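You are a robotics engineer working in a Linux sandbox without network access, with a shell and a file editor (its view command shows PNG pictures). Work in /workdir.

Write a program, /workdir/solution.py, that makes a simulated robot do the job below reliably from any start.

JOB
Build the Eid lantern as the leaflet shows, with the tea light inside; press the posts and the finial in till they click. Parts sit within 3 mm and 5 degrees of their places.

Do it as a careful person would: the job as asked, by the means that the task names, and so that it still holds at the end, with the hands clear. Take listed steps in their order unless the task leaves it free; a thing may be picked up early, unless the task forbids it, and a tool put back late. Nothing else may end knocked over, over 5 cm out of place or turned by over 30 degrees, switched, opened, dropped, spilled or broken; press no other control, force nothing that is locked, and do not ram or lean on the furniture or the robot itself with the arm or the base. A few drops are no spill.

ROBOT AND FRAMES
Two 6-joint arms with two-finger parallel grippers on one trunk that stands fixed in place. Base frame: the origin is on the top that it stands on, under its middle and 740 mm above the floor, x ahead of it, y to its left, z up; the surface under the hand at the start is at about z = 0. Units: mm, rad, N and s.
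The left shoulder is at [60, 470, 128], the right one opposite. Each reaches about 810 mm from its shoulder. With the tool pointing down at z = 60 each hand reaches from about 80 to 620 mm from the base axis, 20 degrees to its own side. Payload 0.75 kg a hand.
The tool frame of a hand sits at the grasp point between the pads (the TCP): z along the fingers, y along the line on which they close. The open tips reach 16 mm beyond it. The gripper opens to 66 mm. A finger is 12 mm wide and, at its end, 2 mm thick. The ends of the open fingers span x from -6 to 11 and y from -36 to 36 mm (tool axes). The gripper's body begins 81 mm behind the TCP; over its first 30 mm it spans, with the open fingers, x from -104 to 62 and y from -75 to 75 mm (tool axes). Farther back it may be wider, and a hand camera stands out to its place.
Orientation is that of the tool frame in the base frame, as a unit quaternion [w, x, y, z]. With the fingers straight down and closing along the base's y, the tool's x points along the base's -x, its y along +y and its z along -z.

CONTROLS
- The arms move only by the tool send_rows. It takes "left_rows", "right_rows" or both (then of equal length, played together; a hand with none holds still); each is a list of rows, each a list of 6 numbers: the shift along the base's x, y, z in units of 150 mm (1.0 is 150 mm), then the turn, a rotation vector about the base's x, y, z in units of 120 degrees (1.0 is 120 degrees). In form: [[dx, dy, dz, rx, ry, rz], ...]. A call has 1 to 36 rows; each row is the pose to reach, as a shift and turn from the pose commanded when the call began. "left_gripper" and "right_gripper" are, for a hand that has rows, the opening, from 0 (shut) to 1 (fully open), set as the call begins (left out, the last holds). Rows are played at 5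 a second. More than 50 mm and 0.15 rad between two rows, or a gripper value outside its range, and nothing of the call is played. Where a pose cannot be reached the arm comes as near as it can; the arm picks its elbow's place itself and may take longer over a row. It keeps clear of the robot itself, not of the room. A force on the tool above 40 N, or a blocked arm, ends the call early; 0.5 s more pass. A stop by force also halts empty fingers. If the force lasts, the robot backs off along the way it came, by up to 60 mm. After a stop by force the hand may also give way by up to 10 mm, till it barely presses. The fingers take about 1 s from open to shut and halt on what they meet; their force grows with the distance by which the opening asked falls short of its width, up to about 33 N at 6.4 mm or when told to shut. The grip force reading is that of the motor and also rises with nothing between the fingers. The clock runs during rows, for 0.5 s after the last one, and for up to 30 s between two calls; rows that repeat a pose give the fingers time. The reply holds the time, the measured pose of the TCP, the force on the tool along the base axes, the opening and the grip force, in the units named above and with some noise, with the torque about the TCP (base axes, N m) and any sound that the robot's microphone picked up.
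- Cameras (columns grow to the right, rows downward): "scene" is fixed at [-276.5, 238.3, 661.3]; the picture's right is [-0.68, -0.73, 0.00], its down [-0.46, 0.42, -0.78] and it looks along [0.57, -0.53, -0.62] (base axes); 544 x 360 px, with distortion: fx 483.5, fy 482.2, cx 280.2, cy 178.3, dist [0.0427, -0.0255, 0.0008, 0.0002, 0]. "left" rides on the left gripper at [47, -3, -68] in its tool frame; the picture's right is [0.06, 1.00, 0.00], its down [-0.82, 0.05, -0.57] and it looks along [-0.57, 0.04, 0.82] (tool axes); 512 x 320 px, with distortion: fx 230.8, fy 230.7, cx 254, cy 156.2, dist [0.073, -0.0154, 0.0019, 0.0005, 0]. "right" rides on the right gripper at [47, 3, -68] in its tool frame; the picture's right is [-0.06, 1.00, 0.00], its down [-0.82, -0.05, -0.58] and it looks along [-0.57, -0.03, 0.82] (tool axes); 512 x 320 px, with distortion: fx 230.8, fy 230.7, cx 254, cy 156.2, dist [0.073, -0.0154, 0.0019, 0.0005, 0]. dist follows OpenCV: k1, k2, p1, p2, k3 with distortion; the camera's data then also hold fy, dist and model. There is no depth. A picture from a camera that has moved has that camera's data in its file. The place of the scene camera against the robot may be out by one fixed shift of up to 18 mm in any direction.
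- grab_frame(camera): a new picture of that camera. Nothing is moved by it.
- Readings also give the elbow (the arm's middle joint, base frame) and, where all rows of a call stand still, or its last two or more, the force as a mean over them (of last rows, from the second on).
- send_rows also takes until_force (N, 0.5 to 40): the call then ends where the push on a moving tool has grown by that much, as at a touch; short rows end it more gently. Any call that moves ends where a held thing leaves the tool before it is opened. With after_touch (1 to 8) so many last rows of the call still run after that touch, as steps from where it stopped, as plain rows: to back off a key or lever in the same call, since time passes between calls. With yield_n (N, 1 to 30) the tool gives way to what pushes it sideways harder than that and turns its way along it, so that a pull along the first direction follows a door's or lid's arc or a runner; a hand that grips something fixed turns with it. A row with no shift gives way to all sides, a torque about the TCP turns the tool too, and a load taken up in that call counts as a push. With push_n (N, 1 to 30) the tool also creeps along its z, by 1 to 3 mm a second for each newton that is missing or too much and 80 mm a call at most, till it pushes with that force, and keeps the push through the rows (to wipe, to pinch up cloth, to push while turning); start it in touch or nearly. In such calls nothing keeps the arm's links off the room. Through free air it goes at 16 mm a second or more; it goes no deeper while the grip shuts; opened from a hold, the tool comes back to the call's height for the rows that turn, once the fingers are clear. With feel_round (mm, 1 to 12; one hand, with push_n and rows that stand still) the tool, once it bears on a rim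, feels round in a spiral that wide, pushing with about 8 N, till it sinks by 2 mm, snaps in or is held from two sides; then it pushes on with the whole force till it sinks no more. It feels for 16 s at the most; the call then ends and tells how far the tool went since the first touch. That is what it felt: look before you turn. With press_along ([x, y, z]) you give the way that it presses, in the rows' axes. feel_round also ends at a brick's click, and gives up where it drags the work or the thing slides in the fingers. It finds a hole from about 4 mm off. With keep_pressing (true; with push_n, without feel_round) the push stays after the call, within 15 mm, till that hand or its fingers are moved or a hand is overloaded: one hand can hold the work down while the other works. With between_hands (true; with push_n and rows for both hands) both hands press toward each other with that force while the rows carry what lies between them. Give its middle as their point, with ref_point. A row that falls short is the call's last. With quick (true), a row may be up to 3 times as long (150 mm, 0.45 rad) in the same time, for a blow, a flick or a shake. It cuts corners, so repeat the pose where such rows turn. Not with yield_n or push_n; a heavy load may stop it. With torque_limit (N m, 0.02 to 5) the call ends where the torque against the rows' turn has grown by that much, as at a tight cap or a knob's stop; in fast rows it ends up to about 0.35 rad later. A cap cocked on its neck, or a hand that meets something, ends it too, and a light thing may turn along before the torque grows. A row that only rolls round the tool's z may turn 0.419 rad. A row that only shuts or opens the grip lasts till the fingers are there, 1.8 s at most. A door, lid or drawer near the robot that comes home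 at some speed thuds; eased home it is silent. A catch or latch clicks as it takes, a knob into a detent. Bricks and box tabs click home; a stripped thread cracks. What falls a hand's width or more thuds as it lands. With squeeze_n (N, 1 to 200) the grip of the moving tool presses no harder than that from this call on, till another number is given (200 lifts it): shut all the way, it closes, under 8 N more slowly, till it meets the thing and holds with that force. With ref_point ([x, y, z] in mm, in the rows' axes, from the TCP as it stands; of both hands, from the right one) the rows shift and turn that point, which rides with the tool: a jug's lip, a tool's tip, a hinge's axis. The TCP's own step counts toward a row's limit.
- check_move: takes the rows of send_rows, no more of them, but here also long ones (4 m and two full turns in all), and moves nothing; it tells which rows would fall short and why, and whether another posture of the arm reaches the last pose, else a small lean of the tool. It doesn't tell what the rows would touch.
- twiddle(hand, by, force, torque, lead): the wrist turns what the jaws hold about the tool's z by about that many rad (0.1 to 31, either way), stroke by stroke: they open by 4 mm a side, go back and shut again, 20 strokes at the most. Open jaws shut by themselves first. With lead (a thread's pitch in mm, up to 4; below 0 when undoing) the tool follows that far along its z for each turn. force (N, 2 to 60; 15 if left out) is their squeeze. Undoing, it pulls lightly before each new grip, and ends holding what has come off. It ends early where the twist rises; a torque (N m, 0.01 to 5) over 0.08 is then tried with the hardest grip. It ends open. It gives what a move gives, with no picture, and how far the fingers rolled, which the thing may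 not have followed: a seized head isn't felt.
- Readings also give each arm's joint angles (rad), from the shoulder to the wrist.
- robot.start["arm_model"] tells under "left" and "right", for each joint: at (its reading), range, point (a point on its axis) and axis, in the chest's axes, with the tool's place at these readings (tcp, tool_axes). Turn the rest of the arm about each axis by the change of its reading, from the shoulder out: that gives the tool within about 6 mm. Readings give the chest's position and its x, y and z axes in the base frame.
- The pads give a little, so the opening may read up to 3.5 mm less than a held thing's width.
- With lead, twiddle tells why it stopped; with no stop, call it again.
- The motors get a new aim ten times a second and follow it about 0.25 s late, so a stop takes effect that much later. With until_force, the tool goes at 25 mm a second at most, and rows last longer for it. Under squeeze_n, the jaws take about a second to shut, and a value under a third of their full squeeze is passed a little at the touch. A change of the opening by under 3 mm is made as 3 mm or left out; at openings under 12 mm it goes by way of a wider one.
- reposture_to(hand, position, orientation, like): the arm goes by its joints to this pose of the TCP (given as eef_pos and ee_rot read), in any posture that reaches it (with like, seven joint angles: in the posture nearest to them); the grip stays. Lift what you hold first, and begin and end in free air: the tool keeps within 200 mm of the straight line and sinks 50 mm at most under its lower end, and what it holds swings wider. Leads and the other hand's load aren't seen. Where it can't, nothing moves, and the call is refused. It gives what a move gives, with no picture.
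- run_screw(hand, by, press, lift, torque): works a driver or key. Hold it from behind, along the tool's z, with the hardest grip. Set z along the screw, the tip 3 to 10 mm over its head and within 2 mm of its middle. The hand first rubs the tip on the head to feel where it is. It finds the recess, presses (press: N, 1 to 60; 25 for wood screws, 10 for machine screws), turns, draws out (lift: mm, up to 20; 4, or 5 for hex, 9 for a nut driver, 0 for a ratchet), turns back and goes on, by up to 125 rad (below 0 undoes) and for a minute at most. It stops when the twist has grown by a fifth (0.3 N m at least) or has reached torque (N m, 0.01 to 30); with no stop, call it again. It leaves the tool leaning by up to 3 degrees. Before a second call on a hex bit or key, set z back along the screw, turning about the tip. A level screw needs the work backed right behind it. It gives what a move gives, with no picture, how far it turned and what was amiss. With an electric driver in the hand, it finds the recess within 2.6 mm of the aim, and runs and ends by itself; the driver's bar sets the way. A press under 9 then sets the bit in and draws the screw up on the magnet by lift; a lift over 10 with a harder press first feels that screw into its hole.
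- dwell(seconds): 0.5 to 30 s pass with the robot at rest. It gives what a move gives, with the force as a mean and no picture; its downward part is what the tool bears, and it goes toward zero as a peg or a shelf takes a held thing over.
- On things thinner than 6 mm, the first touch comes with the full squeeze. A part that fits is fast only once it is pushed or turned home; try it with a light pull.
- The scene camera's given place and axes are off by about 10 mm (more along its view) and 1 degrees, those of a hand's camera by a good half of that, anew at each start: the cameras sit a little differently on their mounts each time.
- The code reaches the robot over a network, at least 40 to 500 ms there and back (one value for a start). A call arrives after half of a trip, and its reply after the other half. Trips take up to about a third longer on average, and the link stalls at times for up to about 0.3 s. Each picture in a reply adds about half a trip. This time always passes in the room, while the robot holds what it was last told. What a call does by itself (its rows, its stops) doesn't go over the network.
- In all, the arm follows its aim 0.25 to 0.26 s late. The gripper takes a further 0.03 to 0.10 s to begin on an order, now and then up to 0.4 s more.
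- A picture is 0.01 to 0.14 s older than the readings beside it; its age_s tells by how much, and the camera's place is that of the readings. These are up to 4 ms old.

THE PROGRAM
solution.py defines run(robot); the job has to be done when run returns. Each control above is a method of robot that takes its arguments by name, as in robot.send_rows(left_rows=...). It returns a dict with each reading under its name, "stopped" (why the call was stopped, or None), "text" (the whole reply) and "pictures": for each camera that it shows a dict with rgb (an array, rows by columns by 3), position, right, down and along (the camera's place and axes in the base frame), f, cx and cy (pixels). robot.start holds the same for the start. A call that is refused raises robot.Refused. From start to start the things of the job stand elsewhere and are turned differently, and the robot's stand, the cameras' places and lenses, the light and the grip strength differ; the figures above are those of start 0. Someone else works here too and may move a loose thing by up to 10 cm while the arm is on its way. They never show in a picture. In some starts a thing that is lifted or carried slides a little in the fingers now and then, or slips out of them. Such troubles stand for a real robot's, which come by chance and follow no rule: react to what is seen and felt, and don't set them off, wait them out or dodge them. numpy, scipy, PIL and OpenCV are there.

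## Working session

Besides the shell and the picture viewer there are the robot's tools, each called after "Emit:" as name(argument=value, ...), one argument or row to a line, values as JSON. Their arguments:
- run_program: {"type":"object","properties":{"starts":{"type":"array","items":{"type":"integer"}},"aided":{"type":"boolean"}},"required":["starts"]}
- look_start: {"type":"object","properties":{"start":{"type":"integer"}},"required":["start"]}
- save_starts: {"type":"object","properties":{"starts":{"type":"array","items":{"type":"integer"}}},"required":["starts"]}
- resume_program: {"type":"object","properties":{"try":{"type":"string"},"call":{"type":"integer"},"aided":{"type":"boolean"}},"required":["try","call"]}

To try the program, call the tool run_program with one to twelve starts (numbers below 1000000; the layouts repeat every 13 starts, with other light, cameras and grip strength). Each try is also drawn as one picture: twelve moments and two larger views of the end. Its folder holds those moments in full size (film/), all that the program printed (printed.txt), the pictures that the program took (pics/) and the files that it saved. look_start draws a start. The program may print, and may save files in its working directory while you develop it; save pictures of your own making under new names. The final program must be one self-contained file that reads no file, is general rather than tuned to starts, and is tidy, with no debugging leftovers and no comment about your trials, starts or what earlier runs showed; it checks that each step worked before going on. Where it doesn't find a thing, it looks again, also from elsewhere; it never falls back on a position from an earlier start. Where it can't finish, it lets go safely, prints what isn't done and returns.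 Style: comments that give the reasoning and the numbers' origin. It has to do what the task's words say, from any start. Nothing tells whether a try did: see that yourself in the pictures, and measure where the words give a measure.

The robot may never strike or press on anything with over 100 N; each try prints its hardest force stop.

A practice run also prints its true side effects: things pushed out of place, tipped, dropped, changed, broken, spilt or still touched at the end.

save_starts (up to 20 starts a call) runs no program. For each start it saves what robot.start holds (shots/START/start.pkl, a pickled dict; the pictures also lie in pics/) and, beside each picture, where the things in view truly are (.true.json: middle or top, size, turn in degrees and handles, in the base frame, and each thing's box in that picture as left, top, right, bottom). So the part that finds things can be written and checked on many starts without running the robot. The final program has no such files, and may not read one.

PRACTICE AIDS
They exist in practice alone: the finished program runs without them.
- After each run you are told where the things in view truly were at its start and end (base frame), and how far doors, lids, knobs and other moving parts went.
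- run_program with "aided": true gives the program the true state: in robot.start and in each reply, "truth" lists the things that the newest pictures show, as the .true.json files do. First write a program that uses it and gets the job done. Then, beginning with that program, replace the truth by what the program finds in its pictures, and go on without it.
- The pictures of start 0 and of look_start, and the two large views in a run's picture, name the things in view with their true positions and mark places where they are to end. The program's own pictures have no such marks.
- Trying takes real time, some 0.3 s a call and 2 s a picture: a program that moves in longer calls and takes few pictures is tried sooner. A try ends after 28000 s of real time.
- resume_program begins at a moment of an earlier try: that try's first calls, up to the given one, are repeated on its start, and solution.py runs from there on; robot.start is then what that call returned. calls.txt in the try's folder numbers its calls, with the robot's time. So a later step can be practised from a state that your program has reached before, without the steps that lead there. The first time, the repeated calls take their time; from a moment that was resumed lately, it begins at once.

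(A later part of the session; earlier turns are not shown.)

```bash
cd /workdir; cat src/c_shapes.py src/d_arm.py
```

```text
# ---------------------------------------------------------------- the things (mm, measured in close-up pictures)

def finger_shape(side):
    """One finger in the tool frame, with its tip's inner face on y = 0: a wedge and its wide root."""
    def points(*p):
        return np.array(p, float) * (1, side, 1)
    near, far, outer = points((9.1, -0.2, 12.9), (-0.8, -0.2, 12.9), (9.1, 1.6, 12.9))
    outer_back, far_back = points((18.6, 22.6, -35), (-18.3, 4.7, -35))
    shape = Shape().line(outer, outer_back, (1, 0, -0.3), -side * Y, "black")
    shape.line(far, far_back, (0, -side, -0.3), X, "black").line(near, far, (0, -side, -0.3), -Z, "black")
    shape.solid(points((9, 0, 12.8), (-0.7, 0, 12.8), (9, 1.5, 12.8), (-0.7, 1.5, 12.8),
                       (19.5, 5.3, -40), (19.5, 24.6, -40), (-30, 8.3, -68), (-30, 34, -68)))
    return shape.solid(points(*[(x, y, z) for x, z in ((19.5, -40), (25, -44), (27, -54), (22, -66), (0, -66))
                                for y in (6, 27)]))


FINGERS = [(side, finger_shape(side)) for side in (1, -1)]
FINGERTIP = np.array([4.2, 0, 12.9])
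# The gripper's body as the task gives it, a wider part behind it up to the wrist, and the camera.
HAND = (Shape().solid(square(83, -81, 75, (-21, 0)) + square(83, -111, 75, (-21, 0)))
        .solid(square(90, -111, 80, (-20, 0)) + square(60, -230, 60))
        .solid(square(25, -52, 25, (50, 0)) + square(25, -111, 25, (50, 0))))


def fingers_in(picture, camera_in_tool, opening, wanted=False):
    return [(picture, shape, inv(camera_in_tool) @ shift(y=side * opening / 2), wanted) for side, shape in FINGERS]


def find_mount(pictures, nominal):
    """The camera's true place on the hand, from the outline of the fully open fingers."""
    def scene(x):
        return [item for p in pictures for item in fingers_in(p, nominal @ nudge(x), 66.0, True)]
    cov = np.diag(np.square([4, 4, 9] + [0.5 * DEG] * 3))
    fits = [Fit(scene, cov, [0, 0, ahead, 0, 0, 0], 30) for ahead in (0, -14, 14)]
    best = max(fits, key=lambda f: min(f.found.values()))
    return nominal @ nudge(best.x), min(best.found.values())


BASE_TOP, BOARD_TOP = 18.0, 8.0
SOCKETS = [shift(42 * sx, 42 * sy, BASE_TOP) for sx, sy in ((1, 1), (1, -1), (-1, 1), (-1, -1))]
POST_LENGTH, PEG_LENGTH = 100.0, 12.0
POST_TOP = BASE_TOP + POST_LENGTH
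PANEL_WIDTH, PANEL_HEIGHT, PANEL_THICKNESS = 75.0, 97.0, 2.0
TEA_LIGHT_HEIGHT, RING_HEIGHT = 16.0, 4.0
COLLAR_TOP, EAVE_DEPTH, FINIAL_PEG = 62.0, 7.0, 9.8
RACK_POSTS = [shift(x, y, 21) for y in (-40, -95) for x in (28, -28)]
RACK_PANELS = [shift(0, y, 8) for y in (12, 46, 80, 114)]


def base_shape():
    shape = Shape().stack([square(57, 0), square(57, BASE_TOP)], [None, "green", "green"])
    for socket in SOCKETS:
        mouth = apply(socket, square(7.1, 0))
        for a, b in zip(mouth, np.roll(mouth, -1, 0)):
            shape.line(a, b, Z, np.cross(unit(b - a), Z), "green")
    top = BASE_TOP + RING_HEIGHT
    ring = [circle(23.1, BASE_TOP), circle(23.1, top), circle(19.8, top), circle(19.8, BASE_TOP)]
    shape.stack(ring, [None, "gold", "gold", "gold", None], hides=False)
    shape.patch("green", np.vstack([border(square(52, BASE_TOP)), circle(31, BASE_TOP)]))
    shape.patch("green", border(square(66, BASE_TOP / 2)), -1)
    return shape.patch("gold", circle(21.5, top), 0.7).patch("gold", circle(8, top), -0.5).lying(90 * DEG)


def post_shape():
    """16 mm square with a groove 3 wide and 4 deep in each face; the origin is at its shoulder."""
    face = np.array([(7.9, -7.9, 0), (7.9, -1.5, 0), (4, -1.5, 0), (4, 1.5, 0), (7.9, 1.5, 0)])
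    outline = np.vstack([apply(turn(Z * k * np.pi / 2), face) for k in range(4)])
    shape = Shape().stack([outline, outline + POST_LENGTH * Z], ["gold"] * 3, hides=False)
    for half, at in [(4, (0, 0))] + [(3.2, (4.7 * sx, 4.7 * sy)) for sx in (1, -1) for sy in (1, -1)]:
        shape.solid(square(half, 0, at=at) + square(half, POST_LENGTH, at=at))
    return shape.solid(square(6.5, -PEG_LENGTH) + square(6.5, 0))


def rack_shape():
    """A felt board with two wooden blocks, one for the posts and one for the panels."""
    shape = Shape().stack([square(62.5, z, 135) for z in (0, 7.7)], [None, "wood", "felt"])
    blocks = [(44.8, (0, -67.5)), (63.9, (0, 63))]
    for half, at in blocks:
        shape.stack([square(45.9, z, half, at) for z in (7.7, 21)], ["wood"] * 3)
    shape.patch("felt", np.vstack([border(square(55, 7.7, 129)), border(square(40, 7.7, 8, (0, -122)))]))
    shape.patch("felt", border(square(71, 4, 143)), -1)
    shape.patch("felt", np.vstack([border(square(36, 21, half - 9, at)) for half, at in blocks]), -1)
    return shape.patch("gold", np.vstack([apply(at, square(4, 50)) for at in RACK_POSTS]), 0.3)


def board_shape():
    """The felt board on which the small parts came, with a wooden holder."""
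    shape = Shape(0.4).stack([square(75, z, 115) for z in (0, BOARD_TOP)], [None, "wood", "felt"])
    shape.stack([square(17.5, z, at=(40, -85)) for z in (BOARD_TOP, 20)], ["wood"] * 3)
    shape.patch("felt", border(square(69, BOARD_TOP, 109))).patch("felt", border(square(83, 4, 123)), -1)
    return shape.patch("felt", border(square(10, 20, at=(40, -85))), -0.3)


def panel_shape(colour):
    """Printed on both faces (x across, z up from its foot), with white cut edges."""
    low, high = (square(PANEL_WIDTH / 2, z, PANEL_THICKNESS / 2) for z in (0, PANEL_HEIGHT))
    walls = [([low[i], low[(i + 1) % 4], high[(i + 1) % 4], high[i]], ("card" if i % 2 else colour))
             for i in range(4)]
    return Shape(0.3).mesh(walls + [(low[::-1], "card"), (high, "card")]).solid(low + high)


def tea_light_shape():
    top = TEA_LIGHT_HEIGHT
    shape = Shape().stack([circle(19, 0), circle(19, top)], ["white"] * 3, creases=True)
    flame = [circle(r, z, 12) for r, z in ((2.5, top), (4.4, 22), (4.2, 27), (0.7, 35.7))]
    shape.stack(flame, [None, "gold", "gold", "gold", None])
    shape.patch("white", np.vstack([circle(11, top), circle(15, top)])).patch("white", circle(29, top / 2), -1)
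    return shape.patch("gold", circle(1.5, 25, 4), 0.3).lying(0)


def roof_shape():
    """A green pyramid with a gold collar round the finial's hole. Its gold eave fits over the posts
    like a lid, with 1.5 mm of play."""
    shape = Shape().stack([square(57, 0), square(57, 11), square(53.1, 11), square(15.5, 42.5)],
                          [None, "gold", "gold", "green", None], creases=True)
    collar = [circle(14.1, 42.5), circle(14.1, COLLAR_TOP), circle(4.2, COLLAR_TOP), circle(4.2, 52)]
    shape.stack(collar, ["green", "gold", "gold", "any", None], hides=False, creases=True)
    shape.solid(np.vstack(collar[:2]))
    shape.patch("gold", circle(9, COLLAR_TOP)).patch("gold", border(square(55, 11)), 0.5)
    return shape.patch("green", border(square(46, 17))).patch("green", border(square(64, 11)), -1).lying(90 * DEG)


def finial_shape():
    """A round-tipped peg under a barrel, and on it a crescent in the x-z plane; the origin is at its shoulder."""
    profile = ((1.5, -9.8), (3.2, -8.4), (4, -6), (4, 0), (9, 0), (9, 13.5), (3, 16.5))
    shape = Shape().stack([circle(r, z, 20) for r, z in profile], ["gold"] * 7 + [None])
    outer = [(11.7 * np.sin(a), 28 - 11.7 * np.cos(a)) for a in np.linspace(-126, 126, 17) * DEG]
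    inner = [(9 * np.sin(a), 32.8 - 9 * np.cos(a)) for a in np.linspace(-103, 103, 17) * DEG]
    # Each ring is one cut across the crescent, from horn to horn.
    cuts = [[(xo, -1.5, zo), (xo, 1.5, zo), (xi, 1.5, zi), (xi, -1.5, zi)] for (xo, zo), (xi, zi) in zip(outer, inner)]
    shape.stack(cuts, ["gold"] * 18)
    # It lies with its crescent level, toward +x and 2 degrees down.
    shape.patch("gold", [(x, y, 13) for x in (2, 7, 12) for y in (-5, 0, 5)] + [(19, y, 10) for y in (-4, 0, 4)])
    shape.patch("gold", [(x, y, 10) for x in (-5, 24, 29) for y in ((0,) if x < 0 else (-9.5, 9.5))], 0.3)
    shape.patch("gold", border(square(32, 8, 18, (12, 0))), -1.5)
    return shape.lying(2 * np.pi, pose(np.array([Y, Z, X]).T, (0, 0, 9.4)) @ turn(X * 2 * DEG))


BASE, POST, RACK, TEA_LIGHT = base_shape(), post_shape(), rack_shape(), tea_light_shape()
BOARD, ROOF, FINIAL = board_shape(), roof_shape(), finial_shape()
PANELS = {colour: panel_shape(colour) for colour in ("purple", "green")}


# ---------------------------------------------------------------- the arm

class Trouble(Exception):
    """A step did not work; the text says what was seen or felt."""


class Lost(Trouble):
    """A part has left the fingers, or is not seen where it was put."""


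def about_z(angle):
    c, s = np.cos(angle), np.sin(angle)
    return np.array([[c, -s, 0], [s, c, 0], [0, 0, 1]])


def about_y(angle):
    c, s = np.cos(angle), np.sin(angle)
    return np.array([[c, 0, s], [0, 1, 0], [-s, 0, c]])


def aimed(heading, lean=0.0, roll=0.0):
    """Fingers down, the camera looking toward `heading`; `lean` swings the tips that way, `roll` sideways."""
    return pose(about_z(heading)) @ turn(X * roll) @ pose(about_y(np.pi - lean))


def eased(rows):
    """Shares of a way for about that many full-speed rows, starting and ending gently."""
    n = int(np.ceil(rows))
    weights = np.ones(max(n, 1)) if n < 3 else np.r_[0.3, 0.7, np.ones(n - 2), 0.7, 0.3]
    return np.cumsum(weights) / weights.sum()


class Arm:
    """One arm: waist, shoulder, elbow, forearm roll, wrist pitch and wrist roll, all 0 when it points up.

    Poses handed in and out are true ones: the readings corrected by `errors`, which the pictures teach.
    """

    # A joint comes to rest off its aim by droop and by friction against the way it came, each with a
    # part that grows with the joint's load. These are first guesses (rad); every free move refines them.
    LAG = np.array([[0, -6, 0, 0], [3, 3, 13, -13], [0, 0, 9, -7], [-1, -2, 0, 0], [2, -3, 0, 0], [0, -4, 0, 0]]) * 1e-3
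    LAG_SPREAD = np.array([3, 3, 5, 4]) * 1e-3
    LAG_SCATTER = 2.5e-3
    # N m per rad, from pressing on the table.
    STIFFNESS = np.array([43, 265, 227, 78, 37, 10.4])
    # Joint zero errors (6), sag of joints 2 to 5 under their load (4), the hand's seat (6).
    ERROR_SPREAD = np.r_[0.2 * DEG, [1.5 * DEG] * 2, [3 * DEG] * 3, [0.6 * DEG] * 4, 1.5, 1.5, 2.5, [0.3 * DEG] * 3]

    def __init__(self, robot, side):
        self.robot, self.side = robot, side
        model = robot.start["arm_model"][side]
        _, shoulder, _, elbow, _, wrist, _ = np.array(model["point"])
        self.shoulder = shoulder + robot.start["chest position"]
        self.upper, self.fore = np.linalg.norm(elbow - shoulder), np.linalg.norm(wrist - elbow)
        self.hand = np.linalg.norm(model["tcp"] - wrist)
        outward = unit((wrist - shoulder) * (1, 1, 0))
        self.crook = np.arctan2((elbow - shoulder) @ outward, (elbow - shoulder)[2]) - model["at"][1]
        # Kept 0.08 rad off the stops, and off the straight elbow, where the arm loses its way out.
        self.limits = np.delete(model["range"], 2, 0) + (0.08, -0.08)
        self.limits[2, 0] = 0.5
        self.errors = np.zeros(len(self.ERROR_SPREAD))
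        self.lag, self.lag_cov = self.LAG.copy(), np.tile(np.diag(self.LAG_SPREAD ** 2), (6, 1, 1))
        self.way = np.zeros(6)
        self._take(robot.start)
        self.aim = self.q.copy()
        self.gains, self.mount, self._mounts = 1.0, None, []
        self.clicks, self.stopped, self.holding = 0, None, 0

    # ---- kinematics

    def frames(self, q):
        """The read pose of the tool, the joints' axes and a point on each."""
        waist = about_z(q[0])
        elbow = self.shoulder + waist @ about_y(q[1] + self.crook)[:, 2] * self.upper
        forearm = waist @ about_y(q[1] + q[2])
        wrist = elbow + forearm[:, 2] * self.fore
        rolled = forearm @ about_z(q[3])
        R = rolled @ about_y(q[4]) @ about_z(q[5])
        axes = np.array([Z, waist[:, 1], waist[:, 1], forearm[:, 2], rolled[:, 1], R[:, 2]])
        points = np.array([self.shoulder, self.shoulder, elbow, wrist, wrist, wrist])
        return pose(R, wrist + R[:, 2] * self.hand), axes, points

    def load(self, q):
        """The weight's torque on each joint, as the lever of the hand's middle over 300 mm."""
        T, axes, points = self.frames(q)
        arms = T[:3, 3] - 100 * T[:3, 2] - points
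        return (axes[:, 1] * arms[:, 0] - axes[:, 0] * arms[:, 1]) / 300 * (0, 1, 1, 1, 1, 0)

    def inverse(self, T):
        """The joints for a read pose, with the wrist bent the way that it is; None if out of reach."""
        x, y, z = T[:3, 3] - T[:3, 2] * self.hand - self.shoulder
        span, a, b = np.linalg.norm((x, y, z)), self.upper, self.fore
        if not abs(a - b) < span < a + b:
            return None
        waist, slant = np.arctan2(y, x), np.arctan2(np.hypot(x, y), z)
        shoulder = slant - np.arccos((a * a + span * span - b * b) / (2 * a * span)) - self.crook
        forearm = slant + np.arccos((b * b + span * span - a * a) / (2 * b * span))
        W = (about_z(waist) @ about_y(forearm)).T @ T[:3, :3]
        s = self.bend
        return np.array([waist, shoulder, forearm - shoulder, np.arctan2(s * W[1, 2], s * W[0, 2]),
                         s * tilt_of(W), np.arctan2(s * W[2, 1], -s * W[2, 0])])

    def tool(self, q=None, errors=None):
        """The true pose of the tool."""
        q, errors = self.q if q is None else q, self.errors if errors is None else errors
        return self.frames(q + errors[:6] + np.r_[0, errors[6:10], 0] * self.load(q))[0] @ nudge(errors[10:])

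    def joints_for(self, T, near=None):
        """The readings at which the tool is truly at T; None if the arm can't get there."""
        q = self.q if near is None else near
        for _ in range(4):
            q = self.inverse(T @ inv(self.tool(q)) @ self.frames(q)[0])
            if q is None:
                return None
        # With the wrist nearly straight, its two rolling joints would have to swing wildly.
        return q if ((q > self.limits[:, 0]) & (q < self.limits[:, 1])).all() and abs(q[4]) > 0.3 else None

    # ---- moving

    def _take(self, reply):
        w, x, y, z = reply[self.side + "_ee_rot"]
        self.read = pose(Rotation.from_quat([x, y, z, w]).as_matrix(), reply[self.side + "_eef_pos"])
        self.bend = np.copysign(1, reply[self.side + "_joint angles"][5])
        self.q = self.inverse(self.read)
        self.opening = reply[self.side + "_opening"]
        self.force = np.array(reply.get(self.side + "_mean force", reply[self.side + "_ft_force"]))

    def wake(self):
        """Rows count from the commanded pose, which no reading tells; one absolute move makes it known.
        Where that is refused, the aims stay off by the joints' first lag, and the lag learns it."""
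        T = shift(z=10) @ self.read
        x, y, z, w = Rotation.from_matrix(T[:3, :3]).as_quat()
        try:
            self._take(self.robot.reposture_to(hand=self.side, position=T[:3, 3].tolist(), orientation=[w, x, y, z]))
        except self.robot.Refused:
            return
        self.aim = self.inverse(T)

    def send(self, aims, opening=None, **options):
        """Play joint aims as rows. Returns False if the robot ended the call early."""
        if opening is not None:
            options[self.side + "_gripper"] = float(np.clip(opening / 66, 0, 1))
            self.holding = 0
        aims = self._filled(aims)
        for first in range(0, len(aims), 36):
            begin, chunk = self.frames(self.aim)[0], aims[first:first + 36]
            rows = [(gap(begin, self.frames(aim)[0]) / np.repeat([150, 120 * DEG], 3)).tolist() for aim in chunk]
            reply = self.robot.send_rows(**{self.side + "_rows": rows}, **options)
            self._take(reply)
            heard = reply["text"].partition("heard")[2]
            self.clicks += heard.count("snap") + heard.count("click") - heard.count("pop")
            self.stopped = reply["stopped"] or ("out of reach" if "out of reach" in reply["text"] else None)
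            self.aim = np.array(chunk[-1])
            if self.stopped:
                self.aim, self.way = self.q.copy(), np.zeros(6)
            if self.opening < self.holding / 3:
                self.holding = 0
                raise Lost("the part has left the fingers")
            if self.stopped:
                return False
        return True

    def _filled(self, aims):
        """Put rows in between where two aims are farther apart than a row may be (50 mm, 0.15 rad)."""
        rows, last = [], self.aim
        for aim in aims:
            step = gap(self.frames(last)[0], self.frames(aim)[0])
            n = int(max(np.linalg.norm(step[:3]) / 46, np.linalg.norm(step[3:]) / 0.14, abs(aim - last).max() / 0.2)) + 1
            rows += [last + (aim - last) * k / n for k in range(1, n + 1)]
            last = aim
        return rows

    def _terms(self, q, way):
        load = self.load(q)
        return np.c_[np.ones(6), way, load, way * abs(load)]

    def lag_at(self, q, way):
        return (self.lag * self._terms(q, way)).sum(1)

    def follow(self, path, opening=None, free=True):
        """Lead the joints through `path`, each aim ahead by what that joint needs in its direction."""
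        aims, last, way, run = [], self.q, self.way.copy(), np.zeros(6)
        for q in path:
            # A joint is turned round only for 1.5 mrad or more; less is lost in the scatter.
            going = (np.abs(q - last) > 1.5e-3) | ((q - last) * way > 0)
            now = np.where(going, np.sign(q - last), way)
            run = np.where(now == way, run, 0) + going * np.abs(q - last)
            way, last = now, np.where(going, q, last)
            aims.append(last - self.lag_at(last, way))
        self.way = way
        if not self.send(aims + aims[-1:], opening):
            return False
        terms = self._terms(self.q, way)
        surprise = self.q - self.aim - self.lag_at(self.q, way)
        for j in np.flatnonzero((run > 0.015) & (np.abs(surprise) < 0.02) & free):
            gain = self.lag_cov[j] @ terms[j] / (terms[j] @ self.lag_cov[j] @ terms[j] + self.LAG_SCATTER ** 2)
            self.lag[j] += gain * surprise[j]
            self.lag_cov[j] += 0.002 * np.diag(self.LAG_SPREAD ** 2) - np.outer(gain, terms[j] @ self.lag_cov[j])
        return True

    def arc_to(self, goal, speed=45.0, start=None):
        """The joints along a way to the joints `goal`, all turning at once, at up to `speed` mm a row."""
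        start = self.q if start is None else start
        probe = [self.frames(start + (goal - start) * s)[0] for s in np.linspace(0, 1, 9)]
        steps = np.array([gap(a, b) for a, b in zip(probe, probe[1:])])
        shifts, turns = np.linalg.norm(steps[:, :3], axis=1), np.linalg.norm(steps[:, 3:], axis=1)
        return [start + (goal - start) * s for s in eased(8 * max(shifts.max() / speed, turns.max() / 0.135))]

    def line_to(self, T, speed=20.0, start=None):
        """The joints along a straight way to T; None if the arm can't keep to it."""
        path = [self.q if start is None else start]
        here = self.tool(path[0])
        step = gap(here, T)
        for s in eased(max(np.linalg.norm(step[:3]) / speed, np.linalg.norm(step[3:]) / 0.1)):
            path.append(self.joints_for(moved(here, step * s), path[-1]))
            if path[-1] is None:
                return None
        return path[1:]

    def straight(self, T, speed=20.0, opening=None, free=True):
        path = self.line_to(T, speed)
        if path is None:
            raise Trouble(f"the hand cannot reach {T[:3, 3].round()}")
        return self.follow(path, opening, free)

    def inch(self, down, aside=(0, 0), rows=1):
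        """A small step down, and as far aside as shoulder and elbow can go without turning round.

        Turns of the commanded pose arrive in lumps of about 10 mrad and a joint that turns round is
        uncertain by a millimetre, while a plain shift with loaded joints is followed to 0.4 mm."""
        command = self.frames(self.aim)[0]
        outward = about_z(self.q[0])[:, 0]
        across = np.cross(Z, outward)
        aside = np.r_[aside, 0]

        def change(step):
            return self.inverse(shift(*step) @ command) - self.aim
        sinking, reaching = change(-Z * down)[1:3], change(outward * (aside @ outward))[1:3]
        share = min([1.0] + [-0.9 * s / r for s, r in zip(sinking, reaching) if s * r < 0])
        step = -Z * down + outward * (aside @ outward) * share
        sideways = aside @ across
        if abs(sideways) > 0.25:
            way = self.way.copy()
            way[0] = np.sign(sideways)
            slack = abs(self.q - self.aim - self.lag_at(self.q, way))[0] if way[0] != self.way[0] else 0
            radius = (command[:3, 3] - self.shoulder) @ outward
            step, self.way = step + across * (sideways + 0.8 * way[0] * slack * radius), way
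        return self.send([self.aim + change(step * k / rows) for k in range(1, rows + 1)] + [self.aim + change(step)])

    def funnel(self, point, goal, step=3.0, give=2.5):
        """Sink till `point` (tool frame) is at `goal`, steering on the way. Free steps come out a quarter
        short at worst; it ends early once they are short by `give` mm more, about as many newtons."""
        missing, behind = goal - apply(self.tool(), point), 0
        for _ in range(int(-missing[2] / (0.75 * step)) + 3):
            down = min(step, -missing[2])
            if down < 0.6 or behind > give or not self.inch(down, 0.9 * missing[:2], 1 + int(down / 5)):
                break
            before, missing = missing[2], goal - apply(self.tool(), point)
            behind = max(behind + 0.75 * down - (missing[2] - before), 0)
        return goal - apply(self.tool(), point)

    def push(self, point, newtons):
        """Press straight down through `point` (tool frame). A shift of the command would also push
        sideways, so each joint is aimed past its reading by just the torque that the force needs."""
        _, axes, points = self.frames(self.q)
        torque = np.cross(axes, apply(self.read, point) - points) @ (-Z * newtons) / 1000
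        self.way = np.where(np.abs(torque) > 0.05 * newtons, np.sign(torque), 0)
        aim = self.q - self.lag_at(self.q, self.way) + torque / self.STIFFNESS
        return self.send([(self.aim + aim) / 2, aim, aim, aim])

    def relax(self, ramp=2, rows=1, opening=None):
        """Take the force off without moving: each aim goes to the middle of its joint's slack."""
        self.way = np.zeros(6)
        aim = self.q - self.lag_at(self.q, self.way)
        return self.send(list(np.linspace(self.aim, aim, ramp + 1)[1:]) + [aim] * rows, opening)

    def grip(self, opening):
        """The fingers take a second from open to shut, and may begin half a second late."""
        self.relax(1, 2 + int(5 * abs(opening - self.opening) / 66), opening)
        self.holding = 0 if opening else self.opening

    # ---- seeing

    def look(self):
        """A picture from this hand, with the joints at which it was taken."""
        picture = Picture(self.robot.grab_frame(camera=self.side)["pictures"][self.side], self.gains)
        # The camera's pose is given with more digits than the tool's, so it tells the joints better.
        self._mounts.append(six(inv(self.read) @ picture.read))
        self.nominal_mount = nudge(np.mean(self._mounts, 0))
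        self.q = picture.q = self.inverse(picture.read @ inv(self.nominal_mount))
        picture.opening = self.opening
        return picture

    def camera(self, picture, errors=None):
        return self.tool(picture.q, errors) @ self.mount
```

```bash
cd /workdir; cat src/e_world.py src/f_eyes.py
```

```text
# ---------------------------------------------------------------- where things are

class Thing:
    """A shape with its pose on what carries it: the table (None), another thing, or the arm."""

    def __init__(self, name, shape, slot):
        self.name, self.shape, self.slot = name, shape, slot
        self.pose, self.on = None, None

    def root(self):
        return self.on.root() if isinstance(self.on, Thing) else self


class World:
    """The things' poses and the arm's errors, with one covariance for all (an extended Kalman filter).

    Every picture so improves both, and most of all the place of a held part against its target."""

    def __init__(self, arm):
        self.arm, self.things = arm, []
        self.cov = np.diag(arm.ERROR_SPREAD ** 2)
        self.last_q = arm.q

    def add(self, name, shape):
        thing = Thing(name, shape, len(self.cov) + np.arange(6))
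        self.cov = np.pad(self.cov, (0, 6))
        self.things.append(thing)
        return thing

    def put(self, thing, T, spread, on=None):
        """Start afresh with a thing."""
        thing.pose, thing.on = T, on
        self.cov[thing.slot] = 0
        self.cov[:, thing.slot] = 0
        self.doubt(thing, spread)

    def doubt(self, thing, spread):
        """Let a thing have shifted and turned by so much: a held one in the tool's frame, any other in its own."""
        effect = np.eye(6)
        if thing.on is self.arm:
            effect[:3, 3:] = np.cross(np.eye(3), thing.pose[:3, 3]).T
        else:
            effect[:3, :3] = effect[3:, 3:] = thing.pose[:3, :3]
        self.cov[np.ix_(thing.slot, thing.slot)] += effect * np.square(spread) @ effect.T

    def where(self, thing):
        carrier = np.eye(4) if thing.on is None else self.arm.tool() if thing.on is self.arm else self.where(thing.on)
        return carrier @ thing.pose

    def known(self, thing):
        return thing.pose is not None and (thing.on in (None, self.arm) or self.known(thing.on))

    def fit(self, picture, wanted, reach=20.0):
        """Fit the wanted things to a picture, changing nothing yet."""
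        arm = self.arm
        free = list(dict.fromkeys(list(wanted) + [t.root() for t in wanted]))
        shown = list(wanted) + [t for t in self.things if self.known(t) and t not in wanted]
        slots = np.concatenate([np.arange(len(arm.errors))] + [t.slot for t in free])
        part = {t: slice(len(arm.errors) + 6 * k, len(arm.errors) + 6 * k + 6) for k, t in enumerate(free)}
        fingers = fingers_in(picture, arm.mount, picture.opening)

        def scene(x):
            to_camera = {arm: inv(arm.mount), None: inv(arm.camera(picture, arm.errors + x[:len(arm.errors)]))}

            def place(t):
                if t not in to_camera:
                    to_camera[t] = place(t.on) @ (moved(t.pose, x[part[t]]) if t in part else t.pose)
                return to_camera[t]
            return [(picture, t.shape, place(t), t in wanted) for t in shown] + fingers

        # What the error model leaves out grows with the way that the joints have come since the last fit.
        cov = self.cov.copy()
        way = np.linalg.norm(picture.q - self.last_q)
        seat = np.arange(len(arm.errors) - 6, len(arm.errors))
        cov[seat, seat] += np.repeat([0.4, 0.08 * DEG], 3) ** 2 * min(way + 0.02, 1.5)
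        fit = Fit(scene, cov[np.ix_(slots, slots)], reach=reach)
        fit.picture, fit.slots, fit.before = picture, slots, cov
        fit.shares = {t: fit.found[i] for i, t in enumerate(wanted)}
        fit.counts = {t: fit.count[i] for i, t in enumerate(wanted)}
        fit.shows = lambda t: fit.counts[t] >= 12 and fit.shares[t] > t.shape.least_share
        return fit

    def keep(self, fit):
        """Take a fit over. What was not in it follows as far as its errors go together with those that were."""
        inner = fit.before[np.ix_(fit.slots, fit.slots)]
        gain = np.linalg.solve(inner, fit.before[fit.slots]).T
        change = gain @ fit.x
        cov = fit.before - gain @ (inner - fit.cov) @ gain.T
        self.cov, self.last_q = (cov + cov.T) / 2, fit.picture.q
        self.arm.errors = self.arm.errors + change[:len(self.arm.errors)]
        for thing in self.things:
            if thing.pose is not None:
                thing.pose = moved(thing.pose, change[thing.slot])


class Plan:
    """The table from above, put together from pictures: colour maps at any height on a 2.5 mm grid."""

    CELL = 2.5

    def __init__(self, arm, pictures, low, high, held=None):
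        self.low = np.array(low, float)
        self.xy = np.stack(np.meshgrid(*[np.arange(a, b, self.CELL) for a, b in zip(low, high)]), -1)
        self.views, self._maps = [], {}
        for picture in pictures:
            free = np.ones(picture.rgb.shape[:2], np.float32)
            in_view = [item[1:3] for item in fingers_in(picture, arm.mount, picture.opening)]
            for shape, T in in_view + ([(held.shape, inv(arm.mount) @ held.pose)] if held else []):
                for _, corners in shape.solids:
                    ends = apply(T, corners)
                    lines = np.vstack([np.linspace(a, ends, 12).reshape(-1, 3) for a in ends])
                    outline = picture.project(lines[lines[:, 2] > 6]).clip(-2000, 2000)
                    cv2.fillConvexPoly(free, cv2.convexHull(outline.astype(np.int32)), 0)
            self.views.append((picture, inv(arm.camera(picture)), cv2.erode(free, np.ones((7, 7)))))

    def colour(self, colour, z):
        """The mean likeness to a colour at height z, and where any picture shows that level."""
        if (colour, z) not in self._maps:
            total = weight = 0
            for picture, to_camera, free in self.views:
                points = apply(to_camera, np.dstack([self.xy, np.full(self.xy.shape[:2], z)]))
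                pixels = picture.project(points)
                # Steep views count most, since tall things hide least in them.
                steep = (inv(to_camera)[2, 3] - z) / np.linalg.norm(points, axis=2)
                shows = picture.sample(pixels, free) * picture.inside(pixels, 1) * (points[..., 2] > 20) * steep ** 6
                total, weight = total + shows * picture.sample(pixels, picture.map(colour)), weight + shows
            self._maps[colour, z] = (total / np.maximum(weight, 1e-6)).astype(np.float32), weight > 0.01
        return self._maps[colour, z]

    def sweep(self, shape, floor=0.0, allowed=True, most=3):
        """The best places for a shape by its colour patches, as (score up to 1, pose), the best first."""
        reach = max(np.abs(points[:, :2]).max() for _, points, _ in shape.patches) * 1.45
        half = int(reach / self.CELL) + 1
        yaws = np.linspace(0, shape.repeats, int(shape.repeats * min(reach, 130) / 8) + 1, endpoint=False)
        best, best_yaw = np.full(self.xy.shape[:2], -9.0), np.zeros(self.xy.shape[:2])
        for yaw in yaws:
            score = 0
            for colour, points, weight in shape.patches:
                like, seen = self.colour(colour, points[0, 2] + floor)
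                cells = np.round(apply(turn(Z * yaw), points)[:, :2] / self.CELL).astype(int) + half
                kernel = np.zeros((2 * half + 1,) * 2, np.float32)
                np.add.at(kernel, (cells[:, 1], cells[:, 0]), weight / len(cells))
                # What no picture shows neither speaks for a place nor against it.
                score = score + cv2.filter2D(np.where(seen, like, np.float32(0.3)), -1, kernel)
            best_yaw, best = np.where(score > best, yaw, best_yaw), np.maximum(best, score)
        best = np.where(allowed, best / sum(max(weight, 0) for _, _, weight in shape.patches), -9)
        places = []
        for _ in range(most):
            cell = np.unravel_index(best.argmax(), best.shape)
            places.append((best[cell], flat(*self.xy[cell], best_yaw[cell], floor) @ shape.rest))
            best[np.linalg.norm(self.xy - self.xy[cell], axis=2) < 30] = -9
        return places


# ---------------------------------------------------------------- finding things and getting about

def spread(shifts, degrees):
    return np.r_[shifts, np.array(degrees) * DEG]


def raised(T, height):
    return shift(z=height) @ T


class Bench:
    """The right arm at the table: what it knows of the things, how it finds them, and how it gets about."""

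    AREA = ((20, -680), (640, 200))
    # (x, y, z, heading, lean): together these show the whole area from above.
    VIEWS = [(300, -400, 280, 0, -20), (150, -220, 280, 0, -20), (270, -220, 280, 0, -20),
             (380, -220, 270, 0, -15), (290, -100, 260, 60, -10)]
    MORE_VIEWS = [(220, -330, 290, 90, -15), (330, -300, 280, -90, -15), (300, -540, 270, 0, -15),
                  (200, -60, 260, 90, -5), (400, -120, 240, 30, 0)]
    TRUNK_RADIUS = 45
    ON_TABLE = spread([15, 15, 0.05], [0.01, 0.01, 6])

    def __init__(self, robot):
        self.robot, self.arm = robot, Arm(robot, "right")
        self.world = world = World(self.arm)
        self.base, self.rack = world.add("base", BASE), world.add("rack", RACK)
        self.posts = [world.add("post", POST) for _ in RACK_POSTS]
        self.panels = [world.add("panel", PANELS["green"]) for _ in RACK_PANELS]
        self.tea_light, self.roof = world.add("tea light", TEA_LIGHT), world.add("roof", ROOF)
        self.finial, self.board = world.add("finial", FINIAL), world.add("board", BOARD)
        # How far off a sweep may leave each of them. The small ones may be on the board or half on it.
        self.sweep_spread = {self.base: self.ON_TABLE, self.rack: self.ON_TABLE, self.board: self.ON_TABLE,
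                             self.tea_light: spread([4, 4, 5], [1.5, 1.5, 0.01]),
                             self.roof: spread([5, 5, 5], [5, 5, 5]), self.finial: spread([4, 5, 4], [1, 15, 12])}
        self.leaflet, self.held, self.home, self.seats = np.zeros((0, 3)), None, None, {}
        # The robot's own trunk, and this arm's column on its foot plate.
        column = [circle(65, z) for z in range(0, 200, 20)] + [circle(r, 20, 48) for r in (80, 100)]
        self.body = np.vstack([np.vstack(column) + self.arm.shoulder * (1, 1, 0)]
                              + [circle(self.TRUNK_RADIUS, z) for z in range(0, 200, 20)])

    # ---- finding

    def survey(self):
        arm, world = self.arm, self.world
        other = Arm(self.robot, "left")
        other.follow(other.arc_to(other.joints_for(shift(300, 420, 250) @ aimed(0))), 66)
        pictures = []
        for view in self.VIEWS:
            arm.follow(arm.arc_to(arm.joints_for(self.view_pose(*view))), 66, free=bool(pictures))
            if not pictures:
                arm.wake()
            pictures.append(arm.look())
        arm.gains = table_gains([picture.rgb for picture in pictures])
        for picture in pictures:
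            picture.rgb *= arm.gains.astype(np.float32)
        arm.mount, share = find_mount(pictures[1:3], arm.nominal_mount)
        if share < 0.5:
            raise Trouble("the hand's camera does not show the fingers")
        # Till the base has taught the arm's errors, pictures do not fit together, so each is swept alone.
        if not any(self.find(self.base, [pictures[k]]) for k in (2, 3, 1, 0, 4)):
            self.search(self.base)
        for picture in sorted(pictures, key=lambda p: np.linalg.norm(p.q - world.last_q))[1:]:
            self.study(picture, self.base)
        self.find_leaflet(pictures)
        for post, T in zip(self.posts, RACK_POSTS):
            world.put(post, T, spread([0.3, 0.3, 0.1], [0.3, 0.3, 1]), self.rack)
        for panel, T in zip(self.panels, RACK_PANELS):
            world.put(panel, T, spread([0.5, 0.5, 0.1], [2, 0.1, 0.5]), self.rack)
        for thing in (self.rack, self.roof, self.tea_light, self.finial):
            if not self.find(thing, pictures):
                self.search(thing)
        self.find(self.board, pictures)
        self.read_colours(pictures)

    @staticmethod
    def view_pose(x, y, z, heading, lean):
        return shift(x, y, z) @ aimed(heading * DEG, lean * DEG)

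    def find_leaflet(self, pictures):
        """The leaflet is the only wide white thing. It leans back by 20 degrees from its foot, 265 mm high."""
        plan = Plan(self.arm, pictures, (380, -620), (720, 200))
        white = cv2.blur((plan.colour("white", 0)[0] > 0.15).astype(np.float32), (20, 20)) > 0.45
        foot = np.array([plan.xy[row, line.argmax()] for row, line in enumerate(white) if line.sum() > 20])
        if len(foot) > 20:
            # Its straight foot is taken from the middle of the rows, where nothing stands before it.
            slope = np.median((foot[20:, 0] - foot[:-20, 0]) / (foot[20:, 1] - foot[:-20, 1]))
            x = np.median(foot[:, 0] - slope * foot[:, 1])
            ends = foot[np.abs(x + slope * foot[:, 1] - foot[:, 0]) < 20, 1]
            self.leaflet = np.array([(x + slope * y + 0.364 * z, y, z) for z in range(0, 280, 20)
                                     for y in np.arange(ends.min() - 30, ends.max() + 40, 20)]).reshape(-1, 3)

    def read_colours(self, pictures):
        """The two panels whose faces show the most purple against green are the purple ones."""
        face = np.array([(x, 0, z) for x in np.linspace(-33, 33, 12) for z in np.linspace(25, 92, 12)])
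        purple = np.zeros(len(self.panels))
        for k, panel in enumerate(self.panels):
            seen = []
            for picture in pictures:
                to_camera = inv(self.arm.camera(picture))
                points = apply(to_camera @ self.world.where(panel), face)
                pixels = picture.project(points)
                shows = picture.inside(pixels) & (points[:, 2] > 20)
                for other in self.panels[:k] + self.panels[k + 1:]:
                    back = inv(to_camera @ self.world.where(other))
                    shows &= ~other.shape.hides(back[:3, 3], apply(back, points), 3)
                seen.append([picture.sample(pixels[None], picture.map(c))[0] @ shows for c in ("purple", "green")])
            amounts = np.sum(seen, 0)
            purple[k] = (amounts[0] + 1) / (amounts.sum() + 2)
        for rank, k in enumerate(np.argsort(-purple)):
            colour = "purple" if rank < 2 else "green"
            self.panels[k].name, self.panels[k].shape = colour + " panel", PANELS[colour]

    def find(self, thing, pictures):
        """Sweep the pictures for a loose thing's colours, and try the best places by its edges."""
        world = self.world
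        thing.pose = None
        plan = Plan(self.arm, pictures, *self.AREA, self.held)
        allowed = np.linalg.norm(plan.xy, axis=2) > self.TRUNK_RADIUS + 10
        if len(self.leaflet):
            foot = self.leaflet[self.leaflet[:, 2] == 0]
            allowed &= plan.xy[..., 0] < np.interp(plan.xy[..., 1], foot[:, 1], foot[:, 0], np.inf, np.inf)
        for other in (self.base, self.rack) + (() if thing is self.board else (self.roof, self.tea_light)):
            if other.on is None and world.known(other):
                own = (plan.xy - other.pose[:2, 3]) @ other.pose[:2, :2]
                allowed &= (np.abs(own) > other.shape.corners[:, :2].max(0) + 3).any(2)
        floor = 0 if self.sweep_spread[thing] is self.ON_TABLE else BOARD_TOP / 2
        for score, T in plan.sweep(thing.shape, floor, allowed):
            if score < 0.1:
                break
            world.put(thing, T, self.sweep_spread[thing])
            fits = [world.fit(picture, self.with_load(thing), 10) for picture in pictures]
            fits = sorted((f for f in fits if f.shows(thing)), key=lambda f: -f.shares[thing] * f.counts[thing])
            if fits:
                world.keep(fits[0])
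                for fit in fits[1:3]:
                    self.study(fit.picture, thing)
                return True
        thing.pose = None
        return False

    def search(self, thing):
        """Look for a loose thing from high up: first over where it was, then from all the other views."""
        views = self.VIEWS + self.MORE_VIEWS
        if thing.pose is not None:
            x, y = self.world.where(thing)[:2, 3]
            views = sorted(views, key=lambda v: np.hypot(v[0] + 30 - x, v[1] - y))
        self.rise(200 - self.arm.tool()[2, 3])
        thing.pose, thing.on = None, None
        pictures = []
        for view in views:
            self.travel(self.view_pose(*view), None if self.held else 66)
            pictures.append(self.arm.look())
            if self.find(thing, pictures[-2:]):
                return
        raise Trouble(f"the {thing.name} is nowhere to be seen")

    def with_load(self, *things):
        """These things with all that stands on them or that they stand on."""
        return [t for t in self.world.things if t.root() in [thing.root() for thing in things]]

    def study(self, picture, *needed):
        """Learn from a picture about the needed things. Returns those of them that it does not show;
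        one that is hidden counts as shown by two things that stand on it."""
        wanted = self.with_load(*needed)
        while wanted:
            fit = self.world.fit(picture, wanted)
            wrong = [t for t in wanted if fit.counts[t] >= 12 and not fit.shows(t)]
            if not wrong:
                self.world.keep(fit)
                shown = [t for t in wanted if fit.shows(t)]
                return [t for t in needed if t not in shown and sum(s.on is t for s in shown) < 2]
            wanted.remove(min(wrong, key=fit.shares.get))
        return list(needed)

    # ---- getting about

    def obstacles(self, ignore=()):
        things = [t for t in self.world.things if self.world.known(t) and t is not self.held and t not in ignore]
        return np.vstack([self.leaflet, self.body] + [apply(self.world.where(t), t.shape.cloud()) for t in things])

    def clearance(self, T, obstacles, opening=None, load=True):
        """The room between the obstacles and the hand at T, with its fingers and what it holds."""
        opening = self.arm.opening if opening is None else opening
        parts = [(HAND, np.eye(4))] + [(finger, shift(y=side * opening / 2)) for side, finger in FINGERS]
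        if self.held and load:
            parts.append((self.held.shape, self.held.pose))
        near = apply(inv(T), obstacles[np.linalg.norm(obstacles - T[:3, 3], axis=1) < 300])
        if apply(T, HAND.corners)[:, 2].min() < BOARD_TOP + 4:
            return -99
        return min(shape.distance(apply(inv(U), near)) for shape, U in parts)

    def reachable(self, T):
        """T, leant away from the shoulder as little as the arm needs, about the foot of what it holds."""
        pivot = (T @ self.held.pose if self.held else T)[:3, 3]
        axis = unit(np.cross(pivot - self.arm.shoulder, Z))
        for lean in np.arange(0, 46, 3) * DEG:
            leant = shift(*pivot) @ turn(axis * lean) @ shift(*-pivot) @ T
            if self.arm.joints_for(raised(leant, 5)) is not None:
                return leant
        return T

    def rise(self, height):
        """Straight up by so much, or by as much of it as the arm can."""
        for h in np.arange(height, 0, -10):
            path = self.arm.line_to(self.reachable(raised(self.arm.tool(), h)))
            if path:
                self.arm.follow(path)
                return

    def route(self, T, level, speed):
        """The joints along a way to T: straight up to a height, over in an arc, and straight down."""
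        arm = self.arm
        up, down = (self.reachable(raised(U, level - U[2, 3])) if level > U[2, 3] + 10 else None
                    for U in (arm.tool(), T))
        path = [arm.q] if up is None else arm.line_to(up, speed * 0.7)
        over = None if path is None else arm.joints_for(T if down is None else down, path[-1])
        if over is None:
            return None
        last = [] if down is None else arm.line_to(T, speed * 0.7, over)
        return None if last is None else path[up is None:] + arm.arc_to(over, speed, path[-1]) + last

    def travel(self, T, opening=None):
        """Go to T by the lowest route that passes 15 mm clear of everything, or as clear as its ends are."""
        arm = self.arm
        obstacles, here = self.obstacles(), arm.tool()
        width = max(arm.opening, opening or 0)
        room = min([15] + [self.clearance(U, obstacles, width) - 2.5 for U in (here, T)])
        for level in np.arange(min(here[2, 3], T[2, 3]), 380, 25):
            path = self.route(T, level, 10)
            if path and all(self.clearance(arm.tool(q), obstacles, width) > room for q in path):
                if not arm.follow(self.route(T, level, 45), opening):
                    raise Trouble(f"the arm was stopped on its way ({arm.stopped})")
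                return
        raise Trouble(f"there is no free way to {T[:3, 3].round()}")

    def best(self, poses, opening, obstacles, room=4, headroom=25, suits=None):
        """Which of some tool poses is the most upright and least twisted one that has room, can be
        reached, also from above, and `suits` what is to follow; None if there is none."""
        costs = {}
        for k, T in enumerate(poses):
            q = self.arm.joints_for(T)
            if q is not None and self.arm.joints_for(raised(T, headroom)) is not None:
                costs[k] = 3 * (np.pi - tilt_of(T)) + 0.25 * abs(q[3]) + 0.25 * abs(q[5]) + 2 * (abs(q[4]) < 0.5)
        for k in sorted(costs, key=costs.get):
            if all(self.clearance(raised(poses[k], h), obstacles, opening, False) > room for h in (0, 20, 40, 60)):
                if suits is None or suits(k):
                    return k
        return None
```

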